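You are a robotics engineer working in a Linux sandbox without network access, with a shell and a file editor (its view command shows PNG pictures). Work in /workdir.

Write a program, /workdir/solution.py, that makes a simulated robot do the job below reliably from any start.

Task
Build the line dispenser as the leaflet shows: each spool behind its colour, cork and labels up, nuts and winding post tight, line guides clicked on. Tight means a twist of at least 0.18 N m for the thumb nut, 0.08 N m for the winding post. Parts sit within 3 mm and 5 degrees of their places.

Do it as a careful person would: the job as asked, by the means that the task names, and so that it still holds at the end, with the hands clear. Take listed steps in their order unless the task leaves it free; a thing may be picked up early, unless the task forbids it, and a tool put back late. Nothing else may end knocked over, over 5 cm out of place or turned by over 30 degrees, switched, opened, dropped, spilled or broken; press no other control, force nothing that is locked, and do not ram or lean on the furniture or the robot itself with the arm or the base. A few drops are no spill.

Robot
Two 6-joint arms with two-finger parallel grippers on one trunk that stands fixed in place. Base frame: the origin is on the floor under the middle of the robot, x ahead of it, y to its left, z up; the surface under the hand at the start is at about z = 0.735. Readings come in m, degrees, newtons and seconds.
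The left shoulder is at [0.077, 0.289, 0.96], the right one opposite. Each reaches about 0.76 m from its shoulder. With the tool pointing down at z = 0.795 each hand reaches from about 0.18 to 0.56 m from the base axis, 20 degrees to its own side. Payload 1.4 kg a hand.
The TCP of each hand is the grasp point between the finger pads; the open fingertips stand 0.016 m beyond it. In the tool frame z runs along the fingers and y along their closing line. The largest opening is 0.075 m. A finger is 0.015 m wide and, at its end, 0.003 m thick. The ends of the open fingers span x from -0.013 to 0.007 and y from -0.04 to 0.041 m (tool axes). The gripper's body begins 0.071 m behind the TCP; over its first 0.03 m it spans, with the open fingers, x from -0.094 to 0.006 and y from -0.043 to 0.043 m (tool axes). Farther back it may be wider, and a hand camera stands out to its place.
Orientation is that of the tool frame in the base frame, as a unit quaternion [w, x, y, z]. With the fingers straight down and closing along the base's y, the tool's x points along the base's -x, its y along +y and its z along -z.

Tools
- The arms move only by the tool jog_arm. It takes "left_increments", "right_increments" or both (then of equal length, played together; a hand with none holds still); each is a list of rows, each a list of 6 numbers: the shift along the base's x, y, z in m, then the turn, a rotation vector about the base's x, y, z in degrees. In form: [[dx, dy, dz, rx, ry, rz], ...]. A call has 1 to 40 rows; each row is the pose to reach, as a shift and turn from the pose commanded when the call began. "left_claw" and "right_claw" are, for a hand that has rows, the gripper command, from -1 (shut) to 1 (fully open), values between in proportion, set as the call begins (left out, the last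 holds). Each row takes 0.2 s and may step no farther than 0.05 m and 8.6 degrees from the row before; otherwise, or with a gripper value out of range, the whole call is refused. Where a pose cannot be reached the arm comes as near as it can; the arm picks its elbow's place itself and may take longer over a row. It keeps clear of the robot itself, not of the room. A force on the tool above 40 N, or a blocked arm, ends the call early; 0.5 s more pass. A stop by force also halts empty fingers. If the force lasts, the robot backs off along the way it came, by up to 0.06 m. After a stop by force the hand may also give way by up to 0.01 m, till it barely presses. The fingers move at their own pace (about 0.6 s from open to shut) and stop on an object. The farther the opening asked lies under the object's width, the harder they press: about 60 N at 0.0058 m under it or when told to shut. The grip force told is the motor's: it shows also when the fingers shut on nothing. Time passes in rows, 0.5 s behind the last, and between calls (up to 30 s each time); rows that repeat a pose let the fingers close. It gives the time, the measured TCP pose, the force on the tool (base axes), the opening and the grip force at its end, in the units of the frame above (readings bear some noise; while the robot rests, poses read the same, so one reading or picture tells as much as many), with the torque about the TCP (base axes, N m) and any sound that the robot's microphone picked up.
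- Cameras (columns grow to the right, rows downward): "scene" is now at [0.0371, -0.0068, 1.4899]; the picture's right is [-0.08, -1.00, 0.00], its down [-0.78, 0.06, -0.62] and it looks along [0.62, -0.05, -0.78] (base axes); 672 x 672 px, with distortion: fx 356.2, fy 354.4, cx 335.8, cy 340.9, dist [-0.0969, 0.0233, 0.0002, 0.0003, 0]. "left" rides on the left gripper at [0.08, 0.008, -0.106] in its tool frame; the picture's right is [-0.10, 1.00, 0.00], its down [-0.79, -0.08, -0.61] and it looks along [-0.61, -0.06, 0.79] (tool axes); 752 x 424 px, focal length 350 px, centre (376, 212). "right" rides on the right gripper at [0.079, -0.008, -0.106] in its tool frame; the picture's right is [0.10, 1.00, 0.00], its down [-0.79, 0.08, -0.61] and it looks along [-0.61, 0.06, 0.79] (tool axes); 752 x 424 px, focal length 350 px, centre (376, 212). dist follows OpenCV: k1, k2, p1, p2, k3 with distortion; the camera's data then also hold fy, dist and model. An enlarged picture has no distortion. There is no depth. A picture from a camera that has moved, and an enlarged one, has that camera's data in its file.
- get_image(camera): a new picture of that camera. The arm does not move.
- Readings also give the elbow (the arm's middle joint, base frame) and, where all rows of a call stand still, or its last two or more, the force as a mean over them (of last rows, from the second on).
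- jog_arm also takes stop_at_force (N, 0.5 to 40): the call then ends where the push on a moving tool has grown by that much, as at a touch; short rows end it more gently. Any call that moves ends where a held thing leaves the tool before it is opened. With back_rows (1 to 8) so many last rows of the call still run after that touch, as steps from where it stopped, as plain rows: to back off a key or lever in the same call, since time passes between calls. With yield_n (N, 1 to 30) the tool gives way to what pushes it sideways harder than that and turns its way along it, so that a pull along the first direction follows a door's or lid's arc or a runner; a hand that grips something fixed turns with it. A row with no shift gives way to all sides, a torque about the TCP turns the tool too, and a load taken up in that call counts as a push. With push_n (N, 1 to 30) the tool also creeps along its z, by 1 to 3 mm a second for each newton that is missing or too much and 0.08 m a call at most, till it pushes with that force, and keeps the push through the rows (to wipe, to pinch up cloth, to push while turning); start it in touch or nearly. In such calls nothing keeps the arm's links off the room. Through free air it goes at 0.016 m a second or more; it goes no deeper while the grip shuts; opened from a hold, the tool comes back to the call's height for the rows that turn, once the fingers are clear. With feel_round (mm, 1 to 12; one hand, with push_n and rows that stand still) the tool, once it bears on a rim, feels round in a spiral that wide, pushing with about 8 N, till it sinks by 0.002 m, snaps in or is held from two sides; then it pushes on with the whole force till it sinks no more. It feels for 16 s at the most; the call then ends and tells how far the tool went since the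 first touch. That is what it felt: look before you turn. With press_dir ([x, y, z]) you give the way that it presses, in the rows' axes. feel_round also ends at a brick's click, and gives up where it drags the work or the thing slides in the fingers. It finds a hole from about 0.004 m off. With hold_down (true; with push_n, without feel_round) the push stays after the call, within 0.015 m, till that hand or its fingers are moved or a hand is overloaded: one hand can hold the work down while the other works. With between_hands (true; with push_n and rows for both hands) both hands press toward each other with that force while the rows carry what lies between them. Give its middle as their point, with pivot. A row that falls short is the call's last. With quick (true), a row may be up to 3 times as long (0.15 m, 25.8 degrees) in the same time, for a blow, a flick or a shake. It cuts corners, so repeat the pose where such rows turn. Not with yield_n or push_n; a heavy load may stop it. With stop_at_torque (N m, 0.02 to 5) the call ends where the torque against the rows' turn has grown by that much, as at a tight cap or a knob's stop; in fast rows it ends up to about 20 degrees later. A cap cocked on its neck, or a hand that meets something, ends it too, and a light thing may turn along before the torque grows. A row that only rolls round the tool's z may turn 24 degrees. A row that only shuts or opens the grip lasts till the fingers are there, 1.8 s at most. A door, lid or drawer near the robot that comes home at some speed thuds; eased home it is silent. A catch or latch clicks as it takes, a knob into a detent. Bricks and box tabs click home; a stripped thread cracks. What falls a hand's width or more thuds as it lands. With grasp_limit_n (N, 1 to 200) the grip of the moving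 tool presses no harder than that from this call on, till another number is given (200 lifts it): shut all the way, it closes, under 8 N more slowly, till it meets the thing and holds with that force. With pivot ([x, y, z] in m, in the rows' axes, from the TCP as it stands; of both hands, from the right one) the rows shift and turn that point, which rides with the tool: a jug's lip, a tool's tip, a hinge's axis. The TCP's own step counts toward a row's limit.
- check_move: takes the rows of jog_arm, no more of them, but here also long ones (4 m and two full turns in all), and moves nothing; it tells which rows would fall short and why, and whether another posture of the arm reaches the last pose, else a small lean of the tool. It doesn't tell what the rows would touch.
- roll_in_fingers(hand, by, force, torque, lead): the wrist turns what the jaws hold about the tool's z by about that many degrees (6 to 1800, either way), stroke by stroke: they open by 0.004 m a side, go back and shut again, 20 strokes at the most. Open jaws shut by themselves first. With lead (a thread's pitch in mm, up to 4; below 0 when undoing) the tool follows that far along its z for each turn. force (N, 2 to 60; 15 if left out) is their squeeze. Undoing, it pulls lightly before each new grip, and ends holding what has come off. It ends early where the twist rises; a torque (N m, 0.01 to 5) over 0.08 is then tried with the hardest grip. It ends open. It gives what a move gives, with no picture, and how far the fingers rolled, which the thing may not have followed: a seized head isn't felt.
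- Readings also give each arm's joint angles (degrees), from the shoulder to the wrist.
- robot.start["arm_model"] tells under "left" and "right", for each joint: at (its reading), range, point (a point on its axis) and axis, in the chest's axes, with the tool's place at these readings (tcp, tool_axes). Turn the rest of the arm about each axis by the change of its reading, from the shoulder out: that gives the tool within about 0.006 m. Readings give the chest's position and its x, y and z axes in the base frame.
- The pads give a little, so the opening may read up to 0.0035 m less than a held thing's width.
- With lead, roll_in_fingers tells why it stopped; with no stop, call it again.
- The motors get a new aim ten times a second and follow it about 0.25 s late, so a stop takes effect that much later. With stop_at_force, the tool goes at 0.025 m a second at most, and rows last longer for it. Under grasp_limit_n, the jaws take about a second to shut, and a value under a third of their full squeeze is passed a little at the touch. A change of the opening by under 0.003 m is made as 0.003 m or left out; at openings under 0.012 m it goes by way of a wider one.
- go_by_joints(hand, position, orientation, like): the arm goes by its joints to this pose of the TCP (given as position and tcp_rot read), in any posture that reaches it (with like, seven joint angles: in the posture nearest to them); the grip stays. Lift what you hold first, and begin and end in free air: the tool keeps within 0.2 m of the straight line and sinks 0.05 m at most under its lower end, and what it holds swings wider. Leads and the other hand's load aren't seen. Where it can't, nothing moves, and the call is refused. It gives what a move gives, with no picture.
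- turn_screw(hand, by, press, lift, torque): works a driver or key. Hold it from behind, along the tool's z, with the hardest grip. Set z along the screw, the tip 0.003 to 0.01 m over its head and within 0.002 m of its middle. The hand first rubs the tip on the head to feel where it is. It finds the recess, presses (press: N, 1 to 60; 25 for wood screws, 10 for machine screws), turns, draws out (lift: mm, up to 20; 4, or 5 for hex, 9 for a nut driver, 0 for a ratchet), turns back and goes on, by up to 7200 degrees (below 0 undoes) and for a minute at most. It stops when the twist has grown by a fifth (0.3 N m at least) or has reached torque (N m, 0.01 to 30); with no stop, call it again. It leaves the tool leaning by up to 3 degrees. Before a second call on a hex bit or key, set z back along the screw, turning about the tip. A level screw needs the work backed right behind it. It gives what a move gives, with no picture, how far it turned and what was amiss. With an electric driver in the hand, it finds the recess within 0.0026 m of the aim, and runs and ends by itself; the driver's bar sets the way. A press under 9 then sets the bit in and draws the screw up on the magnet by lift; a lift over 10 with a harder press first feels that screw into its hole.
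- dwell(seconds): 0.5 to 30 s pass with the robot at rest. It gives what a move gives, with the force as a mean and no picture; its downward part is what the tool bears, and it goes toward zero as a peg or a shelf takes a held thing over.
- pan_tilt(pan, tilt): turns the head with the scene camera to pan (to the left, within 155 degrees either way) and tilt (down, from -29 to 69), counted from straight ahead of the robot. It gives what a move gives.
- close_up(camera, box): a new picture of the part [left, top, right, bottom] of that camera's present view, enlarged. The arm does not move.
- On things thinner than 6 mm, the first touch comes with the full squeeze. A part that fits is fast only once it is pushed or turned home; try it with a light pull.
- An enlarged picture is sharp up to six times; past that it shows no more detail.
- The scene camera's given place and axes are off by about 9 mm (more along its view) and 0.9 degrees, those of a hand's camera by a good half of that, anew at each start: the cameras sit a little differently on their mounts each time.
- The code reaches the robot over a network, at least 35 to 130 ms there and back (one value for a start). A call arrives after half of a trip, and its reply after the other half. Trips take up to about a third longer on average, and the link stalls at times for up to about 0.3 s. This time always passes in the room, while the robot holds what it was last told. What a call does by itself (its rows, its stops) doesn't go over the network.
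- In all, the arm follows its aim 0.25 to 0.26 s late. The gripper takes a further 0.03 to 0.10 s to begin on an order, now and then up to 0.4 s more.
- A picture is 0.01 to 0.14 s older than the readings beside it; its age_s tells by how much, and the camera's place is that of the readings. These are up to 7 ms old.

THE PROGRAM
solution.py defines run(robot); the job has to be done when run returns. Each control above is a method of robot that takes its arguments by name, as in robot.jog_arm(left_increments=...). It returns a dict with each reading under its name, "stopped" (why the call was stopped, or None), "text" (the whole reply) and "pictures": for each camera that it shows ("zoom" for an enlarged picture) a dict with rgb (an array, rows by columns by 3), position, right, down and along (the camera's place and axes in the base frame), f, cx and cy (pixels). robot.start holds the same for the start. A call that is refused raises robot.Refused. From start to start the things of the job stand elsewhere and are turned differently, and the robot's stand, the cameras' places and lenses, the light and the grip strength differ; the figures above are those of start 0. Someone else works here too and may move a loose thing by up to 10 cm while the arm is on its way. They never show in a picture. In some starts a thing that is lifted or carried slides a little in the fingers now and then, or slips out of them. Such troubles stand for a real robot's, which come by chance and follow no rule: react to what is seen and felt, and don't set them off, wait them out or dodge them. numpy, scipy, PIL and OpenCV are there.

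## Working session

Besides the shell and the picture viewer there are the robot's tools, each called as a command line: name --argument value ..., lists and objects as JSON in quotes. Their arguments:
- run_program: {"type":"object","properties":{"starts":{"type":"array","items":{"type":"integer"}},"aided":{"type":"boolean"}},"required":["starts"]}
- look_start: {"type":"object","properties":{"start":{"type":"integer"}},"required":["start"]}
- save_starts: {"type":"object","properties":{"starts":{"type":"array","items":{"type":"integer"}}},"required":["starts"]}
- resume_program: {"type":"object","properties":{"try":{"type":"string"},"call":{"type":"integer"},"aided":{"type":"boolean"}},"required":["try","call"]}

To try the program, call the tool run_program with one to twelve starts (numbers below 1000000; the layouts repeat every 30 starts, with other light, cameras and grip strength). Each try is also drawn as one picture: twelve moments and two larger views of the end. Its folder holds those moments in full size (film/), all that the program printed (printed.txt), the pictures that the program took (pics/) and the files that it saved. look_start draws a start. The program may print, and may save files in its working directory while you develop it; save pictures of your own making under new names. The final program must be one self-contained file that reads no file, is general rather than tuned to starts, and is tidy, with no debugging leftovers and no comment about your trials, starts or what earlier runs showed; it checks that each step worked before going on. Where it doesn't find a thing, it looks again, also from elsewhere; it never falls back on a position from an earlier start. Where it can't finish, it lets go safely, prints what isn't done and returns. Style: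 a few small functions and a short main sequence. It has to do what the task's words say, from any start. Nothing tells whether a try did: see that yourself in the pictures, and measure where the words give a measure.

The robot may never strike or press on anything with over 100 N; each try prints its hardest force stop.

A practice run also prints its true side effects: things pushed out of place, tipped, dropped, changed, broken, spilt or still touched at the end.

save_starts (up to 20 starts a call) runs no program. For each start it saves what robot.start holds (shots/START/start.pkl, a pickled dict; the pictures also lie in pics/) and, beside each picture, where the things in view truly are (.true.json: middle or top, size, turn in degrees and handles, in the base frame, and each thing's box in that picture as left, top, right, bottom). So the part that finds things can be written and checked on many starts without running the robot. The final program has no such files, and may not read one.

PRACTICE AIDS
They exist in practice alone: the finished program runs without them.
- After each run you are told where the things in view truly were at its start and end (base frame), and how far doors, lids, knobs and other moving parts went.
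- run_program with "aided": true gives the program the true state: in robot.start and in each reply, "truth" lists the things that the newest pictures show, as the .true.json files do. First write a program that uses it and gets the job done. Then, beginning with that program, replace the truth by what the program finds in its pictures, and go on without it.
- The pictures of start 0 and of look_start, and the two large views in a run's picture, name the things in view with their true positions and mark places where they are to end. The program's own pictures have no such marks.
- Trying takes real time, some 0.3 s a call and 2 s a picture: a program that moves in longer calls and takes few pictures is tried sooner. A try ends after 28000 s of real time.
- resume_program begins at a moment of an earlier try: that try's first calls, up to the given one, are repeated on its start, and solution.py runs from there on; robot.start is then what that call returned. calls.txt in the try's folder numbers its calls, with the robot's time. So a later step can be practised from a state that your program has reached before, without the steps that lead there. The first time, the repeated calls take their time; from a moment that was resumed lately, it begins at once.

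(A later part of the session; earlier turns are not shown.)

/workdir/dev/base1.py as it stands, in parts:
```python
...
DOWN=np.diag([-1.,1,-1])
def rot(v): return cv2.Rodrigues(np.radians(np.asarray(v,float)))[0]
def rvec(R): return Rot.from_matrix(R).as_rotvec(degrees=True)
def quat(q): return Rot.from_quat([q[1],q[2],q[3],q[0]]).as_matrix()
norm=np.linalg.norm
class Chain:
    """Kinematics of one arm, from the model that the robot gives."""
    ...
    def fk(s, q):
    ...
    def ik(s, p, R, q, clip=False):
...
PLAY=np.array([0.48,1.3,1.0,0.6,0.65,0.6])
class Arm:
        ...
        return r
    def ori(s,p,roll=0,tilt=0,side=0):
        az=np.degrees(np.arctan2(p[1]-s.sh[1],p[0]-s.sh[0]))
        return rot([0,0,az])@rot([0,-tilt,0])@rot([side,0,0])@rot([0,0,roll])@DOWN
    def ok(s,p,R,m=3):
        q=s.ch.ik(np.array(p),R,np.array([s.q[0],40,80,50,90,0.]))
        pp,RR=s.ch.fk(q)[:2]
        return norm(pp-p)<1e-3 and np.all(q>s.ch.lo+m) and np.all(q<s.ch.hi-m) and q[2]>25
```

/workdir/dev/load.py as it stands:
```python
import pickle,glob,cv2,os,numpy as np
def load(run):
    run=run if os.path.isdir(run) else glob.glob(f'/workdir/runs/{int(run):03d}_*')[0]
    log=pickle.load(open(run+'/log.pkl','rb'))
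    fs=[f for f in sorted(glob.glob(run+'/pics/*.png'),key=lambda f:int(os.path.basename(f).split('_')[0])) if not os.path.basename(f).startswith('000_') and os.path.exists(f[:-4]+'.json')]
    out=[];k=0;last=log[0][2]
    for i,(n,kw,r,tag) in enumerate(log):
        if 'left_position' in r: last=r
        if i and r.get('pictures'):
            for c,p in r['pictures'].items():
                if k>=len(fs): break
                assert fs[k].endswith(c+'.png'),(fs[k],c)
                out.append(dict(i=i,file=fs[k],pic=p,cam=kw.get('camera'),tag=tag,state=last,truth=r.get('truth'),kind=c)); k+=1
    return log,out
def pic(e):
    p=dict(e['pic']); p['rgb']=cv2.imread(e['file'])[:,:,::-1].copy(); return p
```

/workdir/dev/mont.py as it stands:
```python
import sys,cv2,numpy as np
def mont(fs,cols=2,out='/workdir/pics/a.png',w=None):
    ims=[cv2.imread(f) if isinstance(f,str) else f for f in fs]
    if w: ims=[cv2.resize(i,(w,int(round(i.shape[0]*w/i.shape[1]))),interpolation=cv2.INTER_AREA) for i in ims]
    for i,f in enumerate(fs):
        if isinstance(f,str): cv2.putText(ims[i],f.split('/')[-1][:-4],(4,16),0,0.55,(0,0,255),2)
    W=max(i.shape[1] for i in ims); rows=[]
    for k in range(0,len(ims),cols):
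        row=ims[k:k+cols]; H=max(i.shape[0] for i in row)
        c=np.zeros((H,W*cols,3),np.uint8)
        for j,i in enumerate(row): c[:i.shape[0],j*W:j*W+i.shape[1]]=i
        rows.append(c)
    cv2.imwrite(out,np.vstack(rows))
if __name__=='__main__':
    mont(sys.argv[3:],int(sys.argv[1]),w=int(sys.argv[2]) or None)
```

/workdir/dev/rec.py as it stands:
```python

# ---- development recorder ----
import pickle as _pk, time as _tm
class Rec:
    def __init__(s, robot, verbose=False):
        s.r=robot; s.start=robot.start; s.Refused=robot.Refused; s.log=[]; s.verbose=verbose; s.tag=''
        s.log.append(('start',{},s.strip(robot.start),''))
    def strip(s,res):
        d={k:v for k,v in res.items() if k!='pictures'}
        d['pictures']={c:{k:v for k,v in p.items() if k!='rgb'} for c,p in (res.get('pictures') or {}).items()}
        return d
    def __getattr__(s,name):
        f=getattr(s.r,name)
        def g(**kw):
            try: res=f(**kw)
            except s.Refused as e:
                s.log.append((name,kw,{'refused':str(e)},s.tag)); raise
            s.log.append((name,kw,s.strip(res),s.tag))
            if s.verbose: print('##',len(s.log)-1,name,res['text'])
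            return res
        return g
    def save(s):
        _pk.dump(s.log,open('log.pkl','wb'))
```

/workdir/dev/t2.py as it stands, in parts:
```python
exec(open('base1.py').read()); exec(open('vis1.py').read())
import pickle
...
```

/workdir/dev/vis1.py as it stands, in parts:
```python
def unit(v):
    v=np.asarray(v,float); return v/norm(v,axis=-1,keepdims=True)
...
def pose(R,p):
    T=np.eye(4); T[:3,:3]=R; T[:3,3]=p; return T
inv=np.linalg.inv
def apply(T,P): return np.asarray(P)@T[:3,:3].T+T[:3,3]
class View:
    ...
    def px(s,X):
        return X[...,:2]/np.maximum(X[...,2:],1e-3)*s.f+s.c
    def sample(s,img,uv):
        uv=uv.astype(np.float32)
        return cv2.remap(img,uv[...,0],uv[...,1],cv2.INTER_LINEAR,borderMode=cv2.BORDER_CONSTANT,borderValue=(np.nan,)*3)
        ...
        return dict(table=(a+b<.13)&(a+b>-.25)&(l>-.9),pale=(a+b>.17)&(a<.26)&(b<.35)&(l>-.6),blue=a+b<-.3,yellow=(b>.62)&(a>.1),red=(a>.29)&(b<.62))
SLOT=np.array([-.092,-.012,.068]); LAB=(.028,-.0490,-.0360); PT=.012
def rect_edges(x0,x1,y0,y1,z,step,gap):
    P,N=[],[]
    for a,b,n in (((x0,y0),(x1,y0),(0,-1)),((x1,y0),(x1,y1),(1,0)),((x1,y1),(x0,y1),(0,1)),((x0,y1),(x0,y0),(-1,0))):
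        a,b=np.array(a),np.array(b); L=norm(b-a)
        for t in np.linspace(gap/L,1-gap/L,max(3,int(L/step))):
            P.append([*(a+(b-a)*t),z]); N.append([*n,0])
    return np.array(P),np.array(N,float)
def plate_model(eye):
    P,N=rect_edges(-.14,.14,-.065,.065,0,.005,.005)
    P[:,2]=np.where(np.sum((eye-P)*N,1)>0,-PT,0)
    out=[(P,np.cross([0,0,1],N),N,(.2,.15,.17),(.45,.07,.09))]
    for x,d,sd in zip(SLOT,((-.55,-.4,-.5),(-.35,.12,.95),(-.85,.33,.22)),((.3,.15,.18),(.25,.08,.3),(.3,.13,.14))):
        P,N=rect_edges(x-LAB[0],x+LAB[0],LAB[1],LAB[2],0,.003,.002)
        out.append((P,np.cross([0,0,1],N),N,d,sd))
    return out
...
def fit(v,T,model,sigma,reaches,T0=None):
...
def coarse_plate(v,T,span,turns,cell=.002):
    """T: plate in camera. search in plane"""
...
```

View /workdir/pics/a.png

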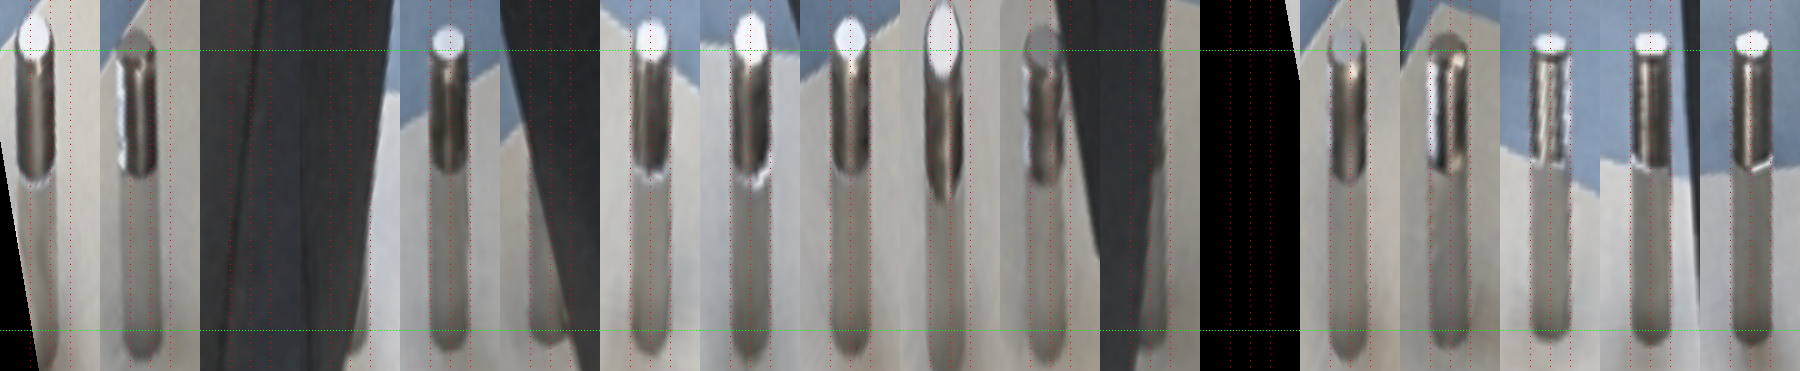

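```bash
cd /workdir/dev; python3 - <<'E'
s=open('base1.py').read()
i=s.index('PLAY=')
s=s[:i]+'''PLAY=np.array([0.33,1.35,0.8,0.6,0.68,0.55])
class Arm:
    def __init__(s,robot,side):
        s.robot=robot; s.side=side; s.ch=Chain(robot.start,side)
        s.sh=s.ch.pt[0][:2]
        s.take(robot.start)
        s.pc,s.Rc=s.p.copy(),s.R.copy()
    def take(s,r):
        s.last=r
        s.p=np.array(r[s.side+'_position']); s.R=quat(r[s.side+'_tcp_rot'])
        s.q=s.ch.ik(s.p,s.R,np.delete(r[s.side+'_joint angles'],2))
        s.F=np.array(r[s.side+'_wrist_force']); s.Tq=np.array(r[s.side+'_wrist_torque']); s.w=r[s.side+'_width']
        return r
    def rows(s,rows,claw=None,**kw):
        kw[s.side+'_increments']=[[float(v) for v in r] for r in rows]
        if claw is not None: kw[s.side+'_claw']=float(claw)
        r=s.take(s.robot.jog_arm(**kw))
        s.pc=s.pc+np.array(rows[-1][:3]); s.Rc=rot(rows[-1][3:])@s.Rc
        return r
    def shift(s,d,w=(0,0,0),step=0.03,hold=0,**kw):
        d=np.asarray(d,float); w=np.asarray(w,float)
        n=int(max(1,np.ceil(norm(d)/step),np.ceil(norm(w)/7)))
        return s.rows([np.r_[d,w]*min(1,(i+1)/n) for i in range(n+hold)],**kw)
    def glide(s,p,R,step=0.03,turn=6,lead=0.75,hold=1,**kw):
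        d=np.array(p)-s.p; w=rvec(R@s.R.T)
        n=int(max(2,np.ceil(norm(d)/step),np.ceil(norm(w)/turn)))
        ts=list(np.arange(1,n+1)/n)
        if norm(d)>0.012: ts=ts[:-1]+[1-.5/n,1-.2/n,1]
        ts=[min(ts[0],.002/max(norm(d),1e-6))*.5]+ts
        q=s.q; lag=s.ch.ik(s.pc,s.Rc,q)-q; rows=[]
        total=s.ch.ik(np.array(p),R,q)-q
        for t in ts:
            qn=s.ch.ik(s.p+d*t,rot(w*t)@s.R,q); way=np.sign(qn-q)*(abs(total)>[.03,.04,.05,.1,.12,.2]); q=qn
            lag=np.where(way==0,lag,way*np.clip(way*lag,lead*PLAY,1.7*PLAY))
            pc,Rc=s.ch.fk(q+lag)[:2]
            rows.append(np.r_[pc-s.pc,rvec(Rc@s.Rc.T)])
        return s.rows(rows+rows[-1:]*hold,**kw)
    def goto(s,p,R,tol=0.002,n=4,**kw):
        s.hist=[]
        for i in range(n):
            r=s.glide(p,R,**kw); s.hist.append(norm(s.p-p)*1e3)
            if norm(s.p-p)<tol and norm(rvec(R@s.R.T))<0.5+tol*200: break
        return r
'''+s[s.index('    def ori('):]
open('base1.py','w').write(s)
s=open('vis1.py').read()
s=s.replace("LAB=(.028,-.0490,-.0360); PT=.012","LAB=(.028,-.0495,-.0367); PT=.010; RHO=.002")
s=s.replace("""    P[:,2]=np.where(np.sum((eye-P)*N,1)>0,-PT,0)
    out=[(P,np.cross([0,0,1],N),N,(.2,.15,.17),(.45,.07,.09))]
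""","""    far=np.sum((eye-P)*N,1)<0; P,N=P[far],N[far]
    Tn=np.cross([0,0,1],N); P=P-RHO*(N+[0,0,1]); out=unit(np.cross(Tn,eye-P))
    out=[(P+RHO*out,Tn,out,(.25,.13,.16),(.4,.06,.08))]
""")
s=s.replace("((-.55,-.4,-.5),(-.35,.12,.95),(-.85,.33,.22)),((.3,.15,.18),(.25,.08,.3),(.3,.13,.14))","((-.5,-.35,-.5),(-.3,.1,.8),(-.75,.25,.18)),((.2,.15,.18),(.2,.06,.3),(.25,.11,.14))")
open('vis1.py','w').write(s)
E
cat > e4.py <<'E'
def run(robot):
    robot=Rec(robot)
    try: main(robot)
    finally: robot.save()
def zoom(robot,a,v,P,half):
    u=v.px(apply(inv(v.T),P)); box=[u[0]-half*752/424,u[1]-half,u[0]+half*752/424,u[1]+half]
    box=np.clip(box,0,[752,424,752,424])
    if box[2]-box[0]>30 and box[3]-box[1]>30: robot.close_up(camera=a.side,box=[int(b) for b in box])
def main(robot):
    A={k:Arm(robot,k) for k in('left','right')}
    T=robot.get_image(camera='scene')['truth']
    b=[t for t in T if t['name']=='dispenser base'][0]
    W=pose(rot([0,0,b['yaw']]),[*b['centre'][:2],.745])
    a=A['left']; r=A['right']
    for P,roll,z in (([-.012,-.02,0],0,.84),([-.05,0,0],70,.84),([-.05,0,0],-60,.84),([.05,-.03,0],-60,.83),([.09,-.035,0],0,.83),([.09,-.035,0],60,.83),([-.09,-.03,0],30,.83)):
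        p=apply(W,P); p[2]=z
        for tilt in range(0,40,5):
            R=a.ori(p,roll,tilt)
            if a.ok(p,R): break
        a.goto(p,R,tol=.0005,n=8); print(np.array(a.hist).round(1),tilt)
        robot.tag='plate'; v=View(robot.get_image(camera='left')['pictures']['left'])
        T=inv(v.T)@W; T,sc=coarse_plate(v,T,.05,range(-8,9,4)); T,info=fit(v,T,plate_model,np.array([.02,.02,.02,.1,.1,.1]),(24,16,8,4,3))
        robot.tag='z'
        for Q in ([-.012,-.023,0],[.122,-.035,0],[-.092,-.023,0],[.068,-.023,0]): zoom(robot,a,v,apply(v.T@T,Q),40)
        for d in ([0,.003,0],[.002,0,-.003],[0,0,0]):
            a.goto(p+d,R,tol=.0005,n=8); print('    ',np.array(a.hist).round(1))
    # fingers seen by the other hand
    p=np.array([.33,.04,.90]); a.goto(p,DOWN,tol=.001)
    robot.tag='f'
    for claw in (1,0,-1):
        a.shift([0,0,0],claw=claw,hold=2); robot.get_image(camera='left'); robot.close_up(camera='left',box=[250,100,500,241])
    a.shift([0,0,0],claw=0,hold=2)
    for p,R in (([.33,-.10,.93],rot([0,0,90])@rot([0,-50,0])@DOWN),):
        p=np.array(p); print(r.ok(p,R)); r.goto(p,R); print(r.hist,r.q); robot.get_image(camera='right')
    robot.pan_tilt(pan=0,tilt=62)
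    a.goto(np.array([.33,.04,.90]),rot([0,0,-90])@rot([0,-30,0])@DOWN)
    robot.close_up(camera='scene',box=[200,250,400,450])
E
cat base1.py vis1.py rec.py e4.py > ../solution.py
```

```text
(no output)
```

run_program --starts '[10]' --aided true

```text
start 10: the program ran to its end; ended at 358 s after 265 calls; force stops 0; side effects: none; picture: runs/007_start10/film.png
truly, at the start (base frame, m): dispenser base middle [0.502, 0.041, 0.769], turned -91.0 degrees; brake disc middle [0.677, 0.084, 0.74], turned 143.0 degrees; suture spool middle [0.538, 0.314, 0.749], turned -120.0 degrees; brake disc middle [0.383, -0.097, 0.74], turned 151.0 degrees; suture spool middle [0.763, 0.255, 0.749], turned -74.0 degrees; brake disc middle [0.584, 0.43, 0.74], turned 167.0 degrees; suture spool middle [0.372, 0.337, 0.749], turned -54.0 degrees; thumb nut middle [0.629, -0.258, 0.747], turned -24.0 degrees; line guide middle [0.547, -0.221, 0.755], turned -106.0 degrees; thumb nut middle [0.601, -0.322, 0.747], turned -24.0 degrees; line guide middle [0.526, -0.269, 0.755], turned -126.0 degrees; thumb nut middle [0.572, -0.386, 0.747], turned -24.0 degrees; line guide middle [0.505, -0.316, 0.755], turned -109.0 degrees; winding post middle [0.489, -0.365, 0.77], turned -24.0 degrees; fittings tray middle [0.553, -0.306, 0.74], turned -114.0 degrees
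truly, at the end (base frame, m): dispenser base middle [0.504, 0.04, 0.769], turned -92.0 degrees; brake disc middle [0.677, 0.084, 0.74], turned 143.0 degrees; suture spool middle [0.538, 0.314, 0.749], turned -120.0 degrees; brake disc middle [0.383, -0.097, 0.74], turned 151.0 degrees; suture spool middle [0.763, 0.255, 0.749], turned -74.0 degrees; brake disc middle [0.584, 0.43, 0.74], turned 167.0 degrees; suture spool middle [0.372, 0.337, 0.749], turned -54.0 degrees; thumb nut middle [0.629, -0.258, 0.747], turned -24.0 degrees; line guide middle [0.547, -0.221, 0.755], turned -106.0 degrees; thumb nut middle [0.601, -0.322, 0.747], turned -24.0 degrees; line guide middle [0.526, -0.269, 0.755], turned -126.0 degrees; thumb nut middle [0.572, -0.386, 0.747], turned -24.0 degrees; line guide middle [0.505, -0.316, 0.755], turned -109.0 degrees; winding post middle [0.489, -0.365, 0.77], turned -24.0 degrees; fittings tray middle [0.553, -0.306, 0.74], turned -114.0 degrees
[2.  1.5 6.2 9.3 3.3 2.9 3.  1.7] 5
     [4.8 1.2 1.6 5.6 8.4 7.9 6.5 1.8]
     [ 5.8  1.9 10.2  6.3  5.5  2.9  3.7  9.5]
     [6.3 3.2 4.3 1.7 7.6 9.4 1.5 1.1]
[7.5 3.5 5.8 1.3 6.  4.2 0.7 1.7] 0
     [9.7 0.6 5.8 2.5 3.  3.7 2.9 8.4]
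     [1.7 2.3 4.5 2.9 5.  2.7 1.6 3.2]
     [9.  2.3 6.3 4.8 3.7 6.8 8.1 8.4]
[9.6 1.7 3.3 1.8 3.2 2.5 4.5 1.8] 0
     [6.7 6.7 0.2]
     [ 3.3 12.2  1.7  2.4 11.1  5.8  4.   1.2]
     [7.1 3.5 0.7 2.8 1.4 7.2 3.6 4.3]
[ 1.9  0.9 10.7  1.1  0.9  2.1  2.6  4.1] 5
     [ 7.2  1.7  4.4 10.8 14.5  3.8  2.6  6.4]
     [ 2.4  1.2 11.4  4.5  4.2  4.8  2.5  5.4]
     [12.2  6.3  4.9  7.2  4.6 12.5  7.4  8.7]
[10.   9.2  5.4  1.5  3.7  3.8 16.   2.2] 15
     [8.5 1.5 5.6 2.2 1.6 6.7 4.  7.3]
     [ 3.3  4.8 14.6 20.5  5.9  4.7  5.9 15.4]
     [2.5 8.1 2.2 2.1 3.1 2.5 8.3 4.3]
[ 7.5  3.8  8.9  7.1 10.3  2.8  5.2  8.3] 10
     [8.4 1.  4.3 2.3 1.2 1.8 8.7 5.5]
     [ 3.1  2.7  4.3 10.7  2.2  0.9  3.2  1.6]
     [10.7  5.8 14.2  6.4  4.8  3.5  4.5  3.1]
[5.1 1.5 1.3 1.3 1.6 1.1 1.9 6.4] 0
     [2.5 1.7 0.9 2.2 0.3]
     [3.8 3.5 1.  1.1 6.2 1.6 0.9 2. ]
     [8.7 1.2 1.7 2.5 1.5 3.2 2.5 1.3]
True
[np.float64(6.040695324215642), np.float64(0.9219544457292956)] [ 20.47   0.53 122.91  33.85  44.11 -60.09]
```

```bash
cd /workdir/dev; cat > f3.py <<'E'
exec(open('base1.py').read())
import pickle,sys
log=pickle.load(open(sys.argv[1]+'/log.pkl','rb'))
st=log[0][2]; side=sys.argv[2]; a,b=int(sys.argv[3]),int(sys.argv[4])
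ch=Chain(st,side)
pc=np.array(st[side+'_position']); Rc=quat(st[side+'_tcp_rot']); qp=np.zeros(6); qcp=qp;pp=pc
for i,(n,kw,r,_) in enumerate(log):
    if side+'_increments' in kw and 'refused' not in r:
        row=np.array(kw[side+'_increments'][-1]); pc=pc+row[:3]; Rc=rot(row[3:])@Rc
        q=np.delete(r[side+'_joint angles'],2)
        p=np.array(r[side+'_position']); R=quat(r[side+'_tcp_rot'])
        qm=ch.ik(p,R,q); qc=ch.ik(pc,Rc,q)
        if a<=i<=b: print(i,len(kw[side+'_increments']),' | '.join(f"{qc[j]-qcp[j]:5.2f} {qm[j]-qp[j]:5.2f} {qc[j]-qm[j]:5.2f}" for j in range(5)),((p-pp)*1e3).round(1),r['time'])
        qp,qcp,pp=qm,qc,p
E
python3 f3.py ../runs/007_start10 left 2 42
```

```text
2 20 30.56 30.15  0.41 | 66.29 64.50  1.79 | 34.97 37.05 -2.08 | 74.60 73.36  1.24 | 90.51 90.06  0.45 [ 202.2 -384.1 -165.4] 4.8
3 4  0.16  0.11  0.47 |  0.77  0.88  1.68 | -0.76 -1.44 -1.39 |  0.57  0.81  1.00 | -0.06  0.06  0.34 [ 0.1 -0.9 -1.1] 6.3
4 4  0.06  0.13  0.40 | -2.80 -0.40 -0.72 | -0.03 -0.90 -0.53 | -0.02  0.83  0.15 | -0.11  0.02  0.21 [ 0.2 -1.4  7.2] 7.7
5 4 -0.72 -0.27 -0.06 |  2.03  0.83  0.48 |  1.99  1.80 -0.33 | -1.45 -1.01 -0.29 | -0.85 -0.21 -0.43 [ -3.2   3.8 -14.3] 9.2
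6 4  0.50  0.27  0.17 | -2.03 -0.38 -1.16 | -1.20 -0.54 -0.99 |  0.90  0.12  0.49 |  0.08  0.11 -0.46 [ 1.2 -3.   5.3] 10.6
7 4 -0.50 -0.21 -0.11 | -0.15 -0.11 -1.20 | -0.39  0.07 -1.45 |  0.04 -0.07  0.61 | -0.03  0.03 -0.52 [1.1 1.4 0.6] 12.0
8 4  0.50  0.19  0.19 | -0.04  0.04 -1.29 | -0.37 -1.28 -0.54 |  0.11  0.62  0.10 | -0.06 -0.07 -0.51 [ 1.2 -2.7  5. ] 13.4
9 4 -0.49 -0.28 -0.02 | -0.08  0.01 -1.38 |  1.96  0.72  0.70 | -1.06 -0.39 -0.57 |  0.01 -0.10 -0.40 [ 0.   2.4 -3.1] 14.8
15 4 -0.29 -0.05 -0.26 | -0.94 -0.41 -1.92 |  1.76  1.83  0.64 | -0.92 -1.03 -0.46 |  0.09  0.13 -0.44 [-1.5  1.8 -4.4] 17.0
16 4 -0.02 -0.03 -0.25 | -0.54 -0.74 -1.72 | -1.30  0.07 -0.74 |  1.02  0.19  0.37 | -0.04 -0.00 -0.48 [0.6 0.1 5.8] 18.4
17 4  0.01  0.03 -0.27 |  2.93  0.21  1.00 | -0.14  0.16 -1.03 | -0.08 -0.15  0.43 | -0.04 -0.06 -0.46 [-0.6 -0.1 -2.4] 19.8
18 4 -0.02  0.00 -0.29 | -0.01  0.08  0.91 | -0.30 -1.56  0.23 |  0.06  0.43  0.07 |  0.02  0.04 -0.48 [ 3.8 -2.1  5.8] 21.3
19 4 -0.02 -0.03 -0.28 | -2.01 -0.16 -0.94 |  1.63  3.17 -1.30 | -0.88 -1.22  0.41 | -0.02  0.00 -0.51 [ -6.3   4.  -11.8] 22.7
20 4  0.01 -0.04 -0.23 |  2.03  0.04  1.05 | -1.90 -3.39  0.19 |  0.90  1.18  0.13 | -0.02 -0.14 -0.39 [ 7.6 -4.4 13.7] 24.4
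21 4  0.53  0.25  0.05 |  0.03  0.28  0.80 |  1.90  2.34 -0.25 | -0.90 -0.62 -0.15 |  0.12 -0.04 -0.23 [ -7.6   1.8 -11.9] 25.9
22 4 -0.49 -0.21 -0.23 | -2.06 -0.59 -0.67 | -1.20 -0.00 -1.45 |  0.90 -0.01  0.76 |  0.90  0.39  0.28 [2.6 1.8 4.8] 27.3
23 4  0.67  0.32  0.12 |  3.82  1.13  2.02 | -3.57 -3.01 -2.01 |  1.33  0.88  1.22 | -1.00 -0.19 -0.54 [ 3.6 -6.   3.2] 28.7
24 4 -0.50 -0.25 -0.13 |  1.01  1.24  1.79 | -0.00 -0.75 -1.26 |  0.26  0.46  1.02 | -0.03 -0.03 -0.54 [-0.3  2.6 -7. ] 30.1
25 4  0.50  0.23  0.14 | -3.03  0.34 -1.58 |  1.96  0.82 -0.12 | -0.00  0.73  0.28 |  0.00 -0.02 -0.51 [-7.2  1.9 -5.6] 31.6
26 4 -0.50 -0.28 -0.07 | -0.57 -1.12 -1.03 | -1.20 -0.85 -0.47 | -1.47 -1.25  0.07 |  0.02 -0.08 -0.41 [10.6 -4.  12. ] 33.0
27 4  0.49  0.31  0.11 |  2.59  0.46  1.10 |  1.20  1.20 -0.47 |  0.90  0.51  0.46 |  0.10  0.14 -0.45 [-8.   2.1 -8.4] 34.4
28 4 -0.50 -0.22 -0.16 |  0.09 -0.28  1.48 | -1.20 -0.13 -1.54 |  0.01 -0.06  0.53 | -0.04 -0.00 -0.48 [2.2 1.  2.8] 35.8
29 4  0.50  0.23  0.11 |  0.37  0.78  1.07 | -0.76 -2.21 -0.09 |  0.07  0.35  0.24 | -0.03 -0.06 -0.45 [ 3.9 -4.6  2.6] 37.3
30 4 -0.50 -0.23 -0.15 | -2.49  0.04 -1.46 |  1.96  2.51 -0.64 | -0.98 -0.89  0.15 |  0.03  0.01 -0.44 [ -4.5   5.1 -10.7] 38.7
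31 6  0.61  0.21  0.25 | -1.38 -0.52 -2.32 | -0.04 -0.37 -0.31 |  0.68  0.86 -0.03 |  0.02 -0.09 -0.32 [-2.  -1.5  6.1] 40.5
32 4  0.00  0.00  0.25 | -0.84 -1.82 -1.34 |  1.20  1.49 -0.60 | -0.90 -0.83 -0.09 |  0.12  0.08 -0.28 [ 1.3 -0.5  8.6] 41.9
33 4 -0.00  0.02  0.23 |  3.31  0.26  1.71 | -1.20  0.75 -2.55 |  0.90 -0.31  1.12 |  0.04 -0.07 -0.17 [-2.1  0.9 -5.2] 43.4
34 4 -0.02  0.05  0.16 |  0.70  0.82  1.59 | -0.76 -1.84 -1.46 |  0.57  0.69  1.00 |  0.11  0.10 -0.16 [ 2.3 -1.7  0.9] 44.8
35 4 -0.48 -0.29 -0.03 | -2.73 -0.34 -0.79 | -0.00 -1.37 -0.09 | -0.02  1.02 -0.04 |  0.01  0.05 -0.20 [2.9 1.4 8.7] 46.2
36 4  0.49  0.29  0.17 |  2.03  0.35  0.89 |  1.96  3.09 -1.23 | -1.45 -2.02  0.53 | -0.04 -0.01 -0.23 [ -5.3   0.1 -16. ] 47.6
37 4 -0.49 -0.24 -0.08 | -2.03 -0.33 -0.81 | -1.82 -1.46 -1.59 |  0.98  0.60  0.91 | -0.03 -0.04 -0.22 [ 4.6 -0.4  8.8] 49.0
38 4  0.49  0.22  0.20 |  2.02  0.12  1.10 | -0.13  0.02 -1.74 |  0.38  0.08  1.21 |  0.01 -0.05 -0.16 [-1.6 -1.4 -1. ] 50.5
39 17 -10.22 -9.56 -0.46 | -4.86 -1.99 -1.77 |  8.13  5.94  0.45 |  0.30  1.94 -0.42 |  0.06  0.18 -0.27 [18.2 37.8 -6. ] 54.5
40 4 -0.21 -0.17 -0.51 | -0.76 -0.88 -1.65 | -1.20 -0.59 -0.17 |  0.03  0.01 -0.41 | -0.11 -0.05 -0.33 [ 4.9 -0.7  9.6] 55.9
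41 4 -0.05 -0.05 -0.50 |  2.79  0.06  1.07 |  1.20  1.72 -0.69 |  0.02 -0.57  0.18 | -0.06 -0.04 -0.35 [-4.7  2.2 -7.7] 57.4
42 4  0.01 -0.02 -0.47 |  0.05  0.10  1.03 | -1.29 -1.16 -0.82 |  0.86  0.66  0.38 | -0.02  0.07 -0.44 [ 2.1 -0.4  4.1] 58.8
```

```bash
cd /workdir/dev; cat > e5.py <<'E'
def run(robot):
    robot=Rec(robot)
    try: main(robot)
    finally: robot.save()
def jrows(a,qs,**kw):
    rows=[]
    for q in qs:
        pc,Rc=a.ch.fk(q)[:2]; rows.append(np.r_[pc-a.pc,rvec(Rc@a.Rc.T)])
    return a.rows(rows,**kw)
def main(robot):
    a=Arm(robot,'right')
    rng=np.random.default_rng(1)
    for p,roll in (([.33,-.02,.83],20),([.30,-.2,.78],-30),([.28,.08,.84],0)):
        p=np.array(p); R=a.ori(p,roll)
        a.shift(p+[0,0,.03]-a.p,rvec(R@a.R.T))
        for A,prof in ((np.array([1.5,4.5,3.5,2.8,2.2,2.2]),[.5,1,1,.8,.6,.4,.2,0,0]),(np.array([1.5,4.5,3.5,2.8,2.2,2.2]),[.3,.6,1,1,.8,.6,.45,.3,.18,.09,.03,0,0])):
            lag=np.zeros(6)
            for it in range(7):
                pt=p+(rng.normal(0,.0015,3) if it>2 else 0)
                qt=a.ch.ik(pt,R,a.q); s=np.sign(a.ch.ik(pt-[0,0,.01],R,qt)-qt); s[[0,4,5]]=1
                if it==0: lag=s*PLAY
                jrows(a,[qt+lag-s*A*t for t in prof])
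                print(it,(a.p-pt)*1e3,rvec(a.R@R.T),qt+lag-a.q)
                lag=qt+lag-a.q
            p0=a.p.copy(); out=[]
            for k in range(4):
                a.shift([0,0,-.004],step=.002); out.append(((a.p-p0)*1e3).round(1))
            print('  down',*out)
E
cat base1.py vis1.py rec.py e5.py > ../solution.py
```

```text
(no output)
```

run_program --starts '[20]'

```text
start 20: the program ran to its end; ended at 155 s after 69 calls; force stops 0; side effects: none; picture: runs/008_start20/film.png
truly, at the start (base frame, m): dispenser base middle [0.653, 0.091, 0.769], turned -82.0 degrees; brake disc middle [0.795, 0.249, 0.74], turned 159.0 degrees; suture spool middle [0.596, 0.355, 0.749], turned -103.0 degrees; brake disc middle [0.464, 0.013, 0.74], turned 59.0 degrees; suture spool middle [0.692, 0.329, 0.749], turned -92.0 degrees; brake disc middle [0.383, 0.196, 0.74], turned -100.0 degrees; suture spool middle [0.502, 0.3, 0.749], turned -50.0 degrees; thumb nut middle [0.625, -0.218, 0.747], turned -35.0 degrees; line guide middle [0.551, -0.166, 0.755], turned -117.0 degrees; thumb nut middle [0.585, -0.275, 0.747], turned -35.0 degrees; line guide middle [0.521, -0.209, 0.755], turned -137.0 degrees; thumb nut middle [0.545, -0.333, 0.747], turned -35.0 degrees; line guide middle [0.492, -0.252, 0.755], turned -120.0 degrees; winding post middle [0.466, -0.296, 0.77], turned -35.0 degrees; fittings tray middle [0.541, -0.251, 0.74], turned -125.0 degrees
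truly, at the end (base frame, m): dispenser base middle [0.653, 0.091, 0.769], turned -82.0 degrees; brake disc middle [0.795, 0.249, 0.74], turned 159.0 degrees; suture spool middle [0.596, 0.355, 0.749], turned -103.0 degrees; brake disc middle [0.464, 0.013, 0.74], turned 59.0 degrees; suture spool middle [0.692, 0.329, 0.749], turned -92.0 degrees; brake disc middle [0.383, 0.196, 0.74], turned -100.0 degrees; suture spool middle [0.502, 0.3, 0.749], turned -50.0 degrees; thumb nut middle [0.625, -0.218, 0.747], turned -35.0 degrees; line guide middle [0.551, -0.166, 0.755], turned -117.0 degrees; thumb nut middle [0.585, -0.275, 0.747], turned -35.0 degrees; line guide middle [0.521, -0.209, 0.755], turned -137.0 degrees; thumb nut middle [0.545, -0.333, 0.747], turned -35.0 degrees; line guide middle [0.492, -0.252, 0.755], turned -120.0 degrees; winding post middle [0.466, -0.296, 0.77], turned -35.0 degrees; fittings tray middle [0.541, -0.251, 0.74], turned -125.0 degrees
.  -2. ] [-0.31  0.59  0.2 ] [ 0.44  1.01  0.55 -0.66  0.57  0.86]
1 [ 0.1 -0.1 -0.1] [ 0.1  -0.24 -0.03] [ 0.48  1.18  0.29 -0.32  0.59  0.87]
2 [-0.9  0.4 -0.2] [-0.21  0.36 -0.14] [ 0.33  0.96  0.5  -0.72  0.51  0.58]
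3 [ 0.27 -0.57  0.26] [ 0.34 -0.02 -0.03] [ 0.63  1.07  0.4  -0.6   0.83  0.86]
4 [ 0.03  0.58 -0.33] [-0.22  0.13  0.09] [ 0.42  0.83  0.65 -0.81  0.66  0.73]
5 [ 0.32 -0.33 -0.13] [-0.24 -0.1  -0.03] [ 0.36  0.81  0.67 -0.79  0.41  0.65]
6 [-1.16 -0.07  0.41] [ 0.37  0.32 -0.03] [ 0.56  0.88  0.59 -0.97  0.86  0.82]
  down [ 0.8  0.2 -3.3] [ 1.   0.5 -7.9] [  0.8   1.  -11.4] [  0.7   1.3 -15.9]
0 [-2.5 -1.9 -2. ] [-0.09  0.35 -0.03] [ 0.54  1.2   0.29 -0.31  0.7   0.74]
1 [-0.4  0.4 -0.4] [-0.12 -0.11 -0.03] [ 0.37  1.23  0.14 -0.12  0.55  0.53]
2 [-0.5 -0.5 -0.5] [-0.32  0.37  0.2 ] [ 0.29  0.89  0.44 -0.53  0.36  0.66]
3 [-0.03  0.07  0.05] [ 0.47  0.2  -0.26] [ 0.6   0.85  0.46 -0.55  0.87  0.71]
4 [-0.36 -0.06 -0.08] [-0.24 -0.21 -0.03] [ 0.43  1.01  0.23 -0.36  0.57  0.51]
5 [0.21 0.82 0.15] [ 0.1  -0.24 -0.03] [ 0.3   1.17  0.08 -0.11  0.6   0.36]
6 [ 0.36 -0.15  0.66] [-0.21  0.24  0.09] [ 0.27  1.    0.52 -0.67  0.47  0.42]
  down [-0.6  0.1 -4.3] [-0.2  0.5 -8. ] [  0.3   0.4 -12.3] [  0.5   0.7 -16. ]
0 [-0.2 -1.  -1.3] [-0.47  0.13  0.01] [ 0.32  0.97  1.13 -1.02  0.55  0.56]
1 [-0.6  0.1  0.1] [ 0.06 -0.1   0.11] [ 0.23  1.17  0.8  -0.78  0.5   0.57]
2 [-0.3 -0.4 -0.8] [-0.17  0.3   0.01] [ 0.28  0.89  1.07 -1.08  0.67  0.63]
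3 [ 0.01 -0.94  1.02] [ 0.26  0.02 -0.05] [ 0.39  1.47  0.27 -0.64  0.81  0.69]
4 [0.33 0.1  0.25] [ 0.06 -0.1  -0.15] [ 0.41  1.54  0.22 -0.56  0.75  0.57]
5 [ 0.18  0.41 -1.47] [-0.06  0.1  -0.05] [ 0.43  1.2   0.48 -0.59  0.81  0.54]
6 [-0.27 -0.53 -0.03] [-0.16  0.04  0.21] [ 0.4   1.18  0.5  -0.74  0.77  0.72]
  down [ 0.7  1.8 -1.9] [ 0.1  1.2 -6.4] [ 0.6  2.3 -9.2] [  0.8   2.2 -12.9]
0 [-0.1 -0.3  0.3] [ 0.1   0.06 -0.15] [ 0.39  1.53  0.54 -0.46  0.78  0.46]
1 [ 0.2 -0.6 -0.1] [-0.1  -0.06 -0.05] [ 0.41  1.58  0.41 -0.45  0.68  0.44]
2 [-0.5 -0.4 -0.6] [-0.11  0.2   0.21] [ 0.4   1.48  0.44 -0.56  0.79  0.64]
3 [-0.18 -0.21 -0.43] [ 0.02 -0.26 -0.05] [ 0.33  1.73 -0.1  -0.13  0.58  0.52]
4 [-0.54 -1.   -1.9 ] [-0.27  0.24 -0.15] [ 0.37  1.52 -0.22 -0.17  0.65  0.42]
5 [0.35 1.46 1.87] [ 0.06 -0.1   0.11] [ 0.29  1.29  0.67 -0.72  0.6   0.45]
6 [0.42 0.46 1.45] [0.36 0.07 0.01] [ 0.39  1.52  0.61 -0.62  0.84  0.56]
  down [ 0.  -0.3 -3.9] [-0.1 -0.1 -8.9] [ -0.2  -0.3 -12.4] [ -0.1   0.7 -16.4]
```

```bash
cd /workdir/dev; python3 -c "
from load import *
from mont import mont
log,P=load(7)
z=[e['file'] for e in P if e['tag']=='z']; f=[e['file'] for e in P if e['tag']=='f']
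print(len(z),len(f))
mont([z[0],z[5],z[15],z[16],f[1],f[5],f[6],f[7]],2,w=640)
"
```

```text
22 8
```

View /workdir/pics/a.png

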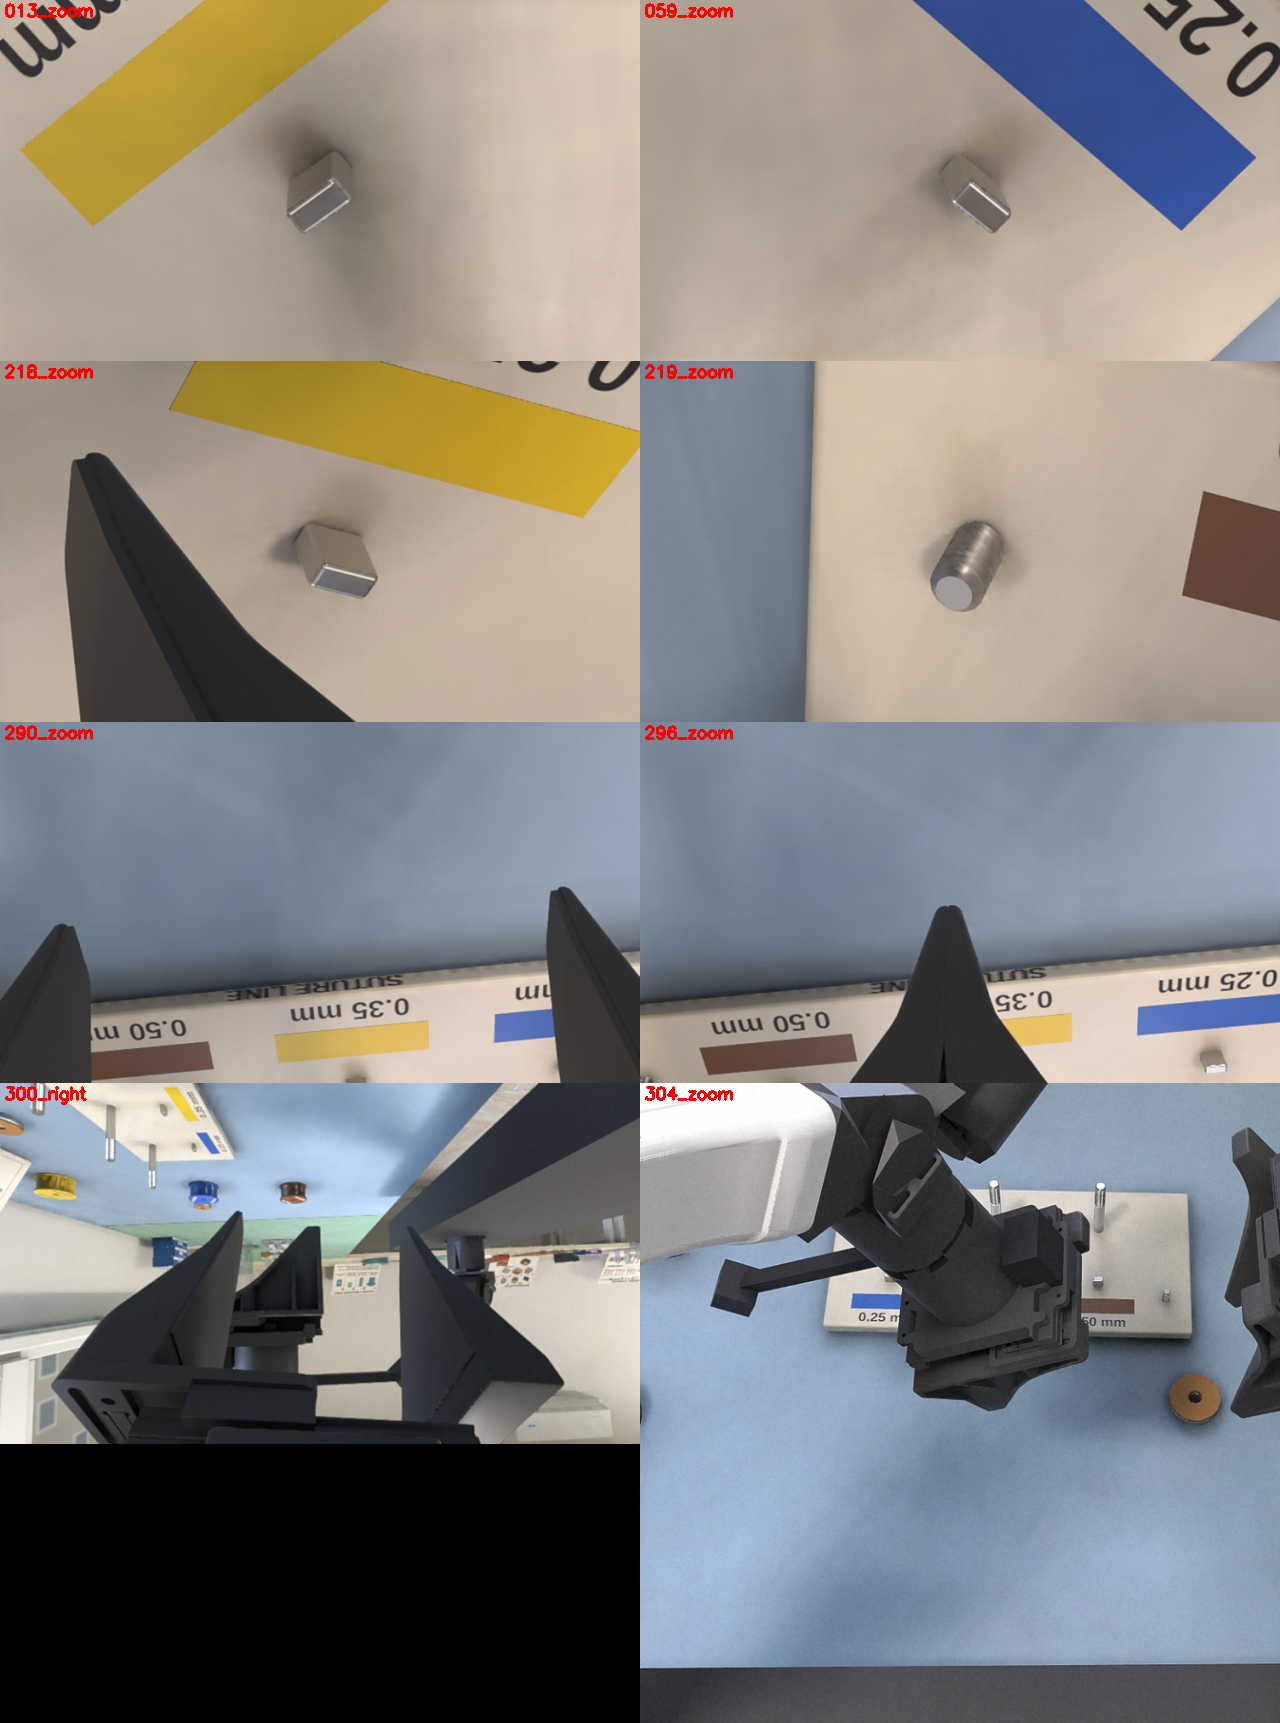

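```bash
cd /workdir/dev; cat > ba2.py <<'E'
exec(open('base1.py').read()); exec(open('vis1.py').read())
from load import *; from mont import mont
V=[]
for run in (5,7):
  log,P=load(run)
  b=[t for t in P[0]['truth'] if t['name']=='dispenser base'][0]
  W=pose(rot([0,0,b['yaw']]),[*b['centre'][:2],.745])
  for e in P:
    if e['tag'].startswith('plate'):
        v=View(pic(e)); T=inv(v.T)@W
        T,sc=coarse_plate(v,T,.05,range(-8,9,4))
        T,info=fit(v,T,plate_model,np.array([.02,.02,.02,.1,.1,.1]),(24,16,8,4,3)); V.append([v,T,[]])
    elif e['tag']=='z': V[-1][2].append(e)
g=np.array([-12,28,-49.5,-36.7,2,0,0.])  # label centre, half, y0,y1, rho, dx half, dy half
def mk(g):
    def model(eye):
        g_=g/1e3
        P,N=rect_edges(-.14-g_[5],.14+g_[5],-.065-g_[6],.065+g_[6],0,.00501,.005)
        far=np.sum((eye-P)*N,1)<-.005; P,N=P[far],N[far]
        Tn=np.cross([0,0,1],N); P=P-g_[4]*(N+[0,0,1]); out=unit(np.cross(Tn,eye-P))
        out=[(P+g_[4]*out,Tn,out,(.25,.13,.16),(.4,.06,.08))]
        for x,d,sd in zip(g_[0]+np.array([-.08,0,.08]),((-.5,-.35,-.5),(-.3,.1,.8),(-.75,.25,.18)),((.2,.15,.18),(.2,.06,.3),(.25,.11,.14))):
            P,N=rect_edges(x-g_[1],x+g_[1],g_[2],g_[3],0,.003,.002); out.append((P,np.cross([0,0,1],N),N,d,sd))
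        return out
    return model
def cost(g):
    c=[]
    for x in V[::2]:
        T,info=fit(x[0],x[1],mk(g),np.array([.02,.02,.02,.1,.1,.1]),(3,)); c.append(np.mean(np.log1p((info['r']/.3)**2)))
    return np.mean(c)
for it in range(3):
    for k in (0,1,2,3,4,5):
        st=[.3,.1,.15,.15,.8,.4][k]; d=np.eye(7)[k]*st
        a,b,c=cost(g-d),cost(g),cost(g+d)
        g=g+d*np.clip(.5*(a-c)/max(a-2*b+c,1e-5),-2,2)
    d=np.array([0,0,.3,.3,0,0,0]); a,b,c=cost(g-d),cost(g),cost(g+d); g=g+d*np.clip(.5*(a-c)/max(a-2*b+c,1e-5),-2,2)
    for x in V: x[1]=fit(x[0],x[1],mk(g),np.array([.02,.02,.02,.1,.1,.1]),(3,3))[0]
    print(g,cost(g))
import pickle; pickle.dump([(x[1],x[2]) for x in V],open('zz.pkl','wb'))
E
time python3 ba2.py
```

```text
[-11.97  27.98 -49.64 -36.77   2.16  -0.11   0.  ] 0.18108562230485598
[-11.95  27.96 -49.68 -36.82   2.17  -0.15   0.  ] 0.17897523962056316
[-11.94  27.96 -49.71 -36.85   2.16  -0.13   0.  ] 0.17860268285420974
real	0m17.209s
user	0m16.492s
sys	0m0.695s
```

```bash
cd /workdir/dev; sed -i 's/LAB=(.028,-.0495,-.0367); PT=.010; RHO=.002/LAB=(.028,-.0497,-.03685); PT=.010; RHO=.0023/' vis1.py; cat > t3.py <<'E'
exec(open('base1.py').read()); exec(open('vis1.py').read())
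from load import *; from mont import mont
Z=pickle.load(open('zz.pkl','rb'))
rows={0:[],1:[]}
for T,es in Z:
    for e in es:
        v=View(pic(e))
        for kind,Q in ((0,[-.012,-.023,.008]),(1,[.122,-.035,.010]),(0,[-.092,-.023,.008]),(0,[.068,-.023,.008])):
            u=v.px(apply(T,Q))
            if norm(u-[376,212])<100:
                x,y=np.meshgrid(np.arange(-.008,.008,.0001),np.arange(.008,-.008,-.0001))
                G=np.array(Q)+np.stack([x,y,0*x],-1)
                im=np.nan_to_num(v.sample(v.rgb,v.px(apply(T,G))))[:,:,::-1].astype(np.uint8).copy()
                for k in(40,80,120): im[::4,k]=(0,0,255)
                for k in(60,80,100): im[k,::4]=(0,0,255)
                d=inv(T)[:3,3]-Q; cv2.putText(im,f'{d[0]/d[2]:.2f} {d[1]/d[2]:.2f}',(2,14),0,.45,(255,0,0))
                rows[kind].append(im)
mont(rows[0][:16]+rows[1],8)
E
python3 t3.py
```

```text
(no output)
```

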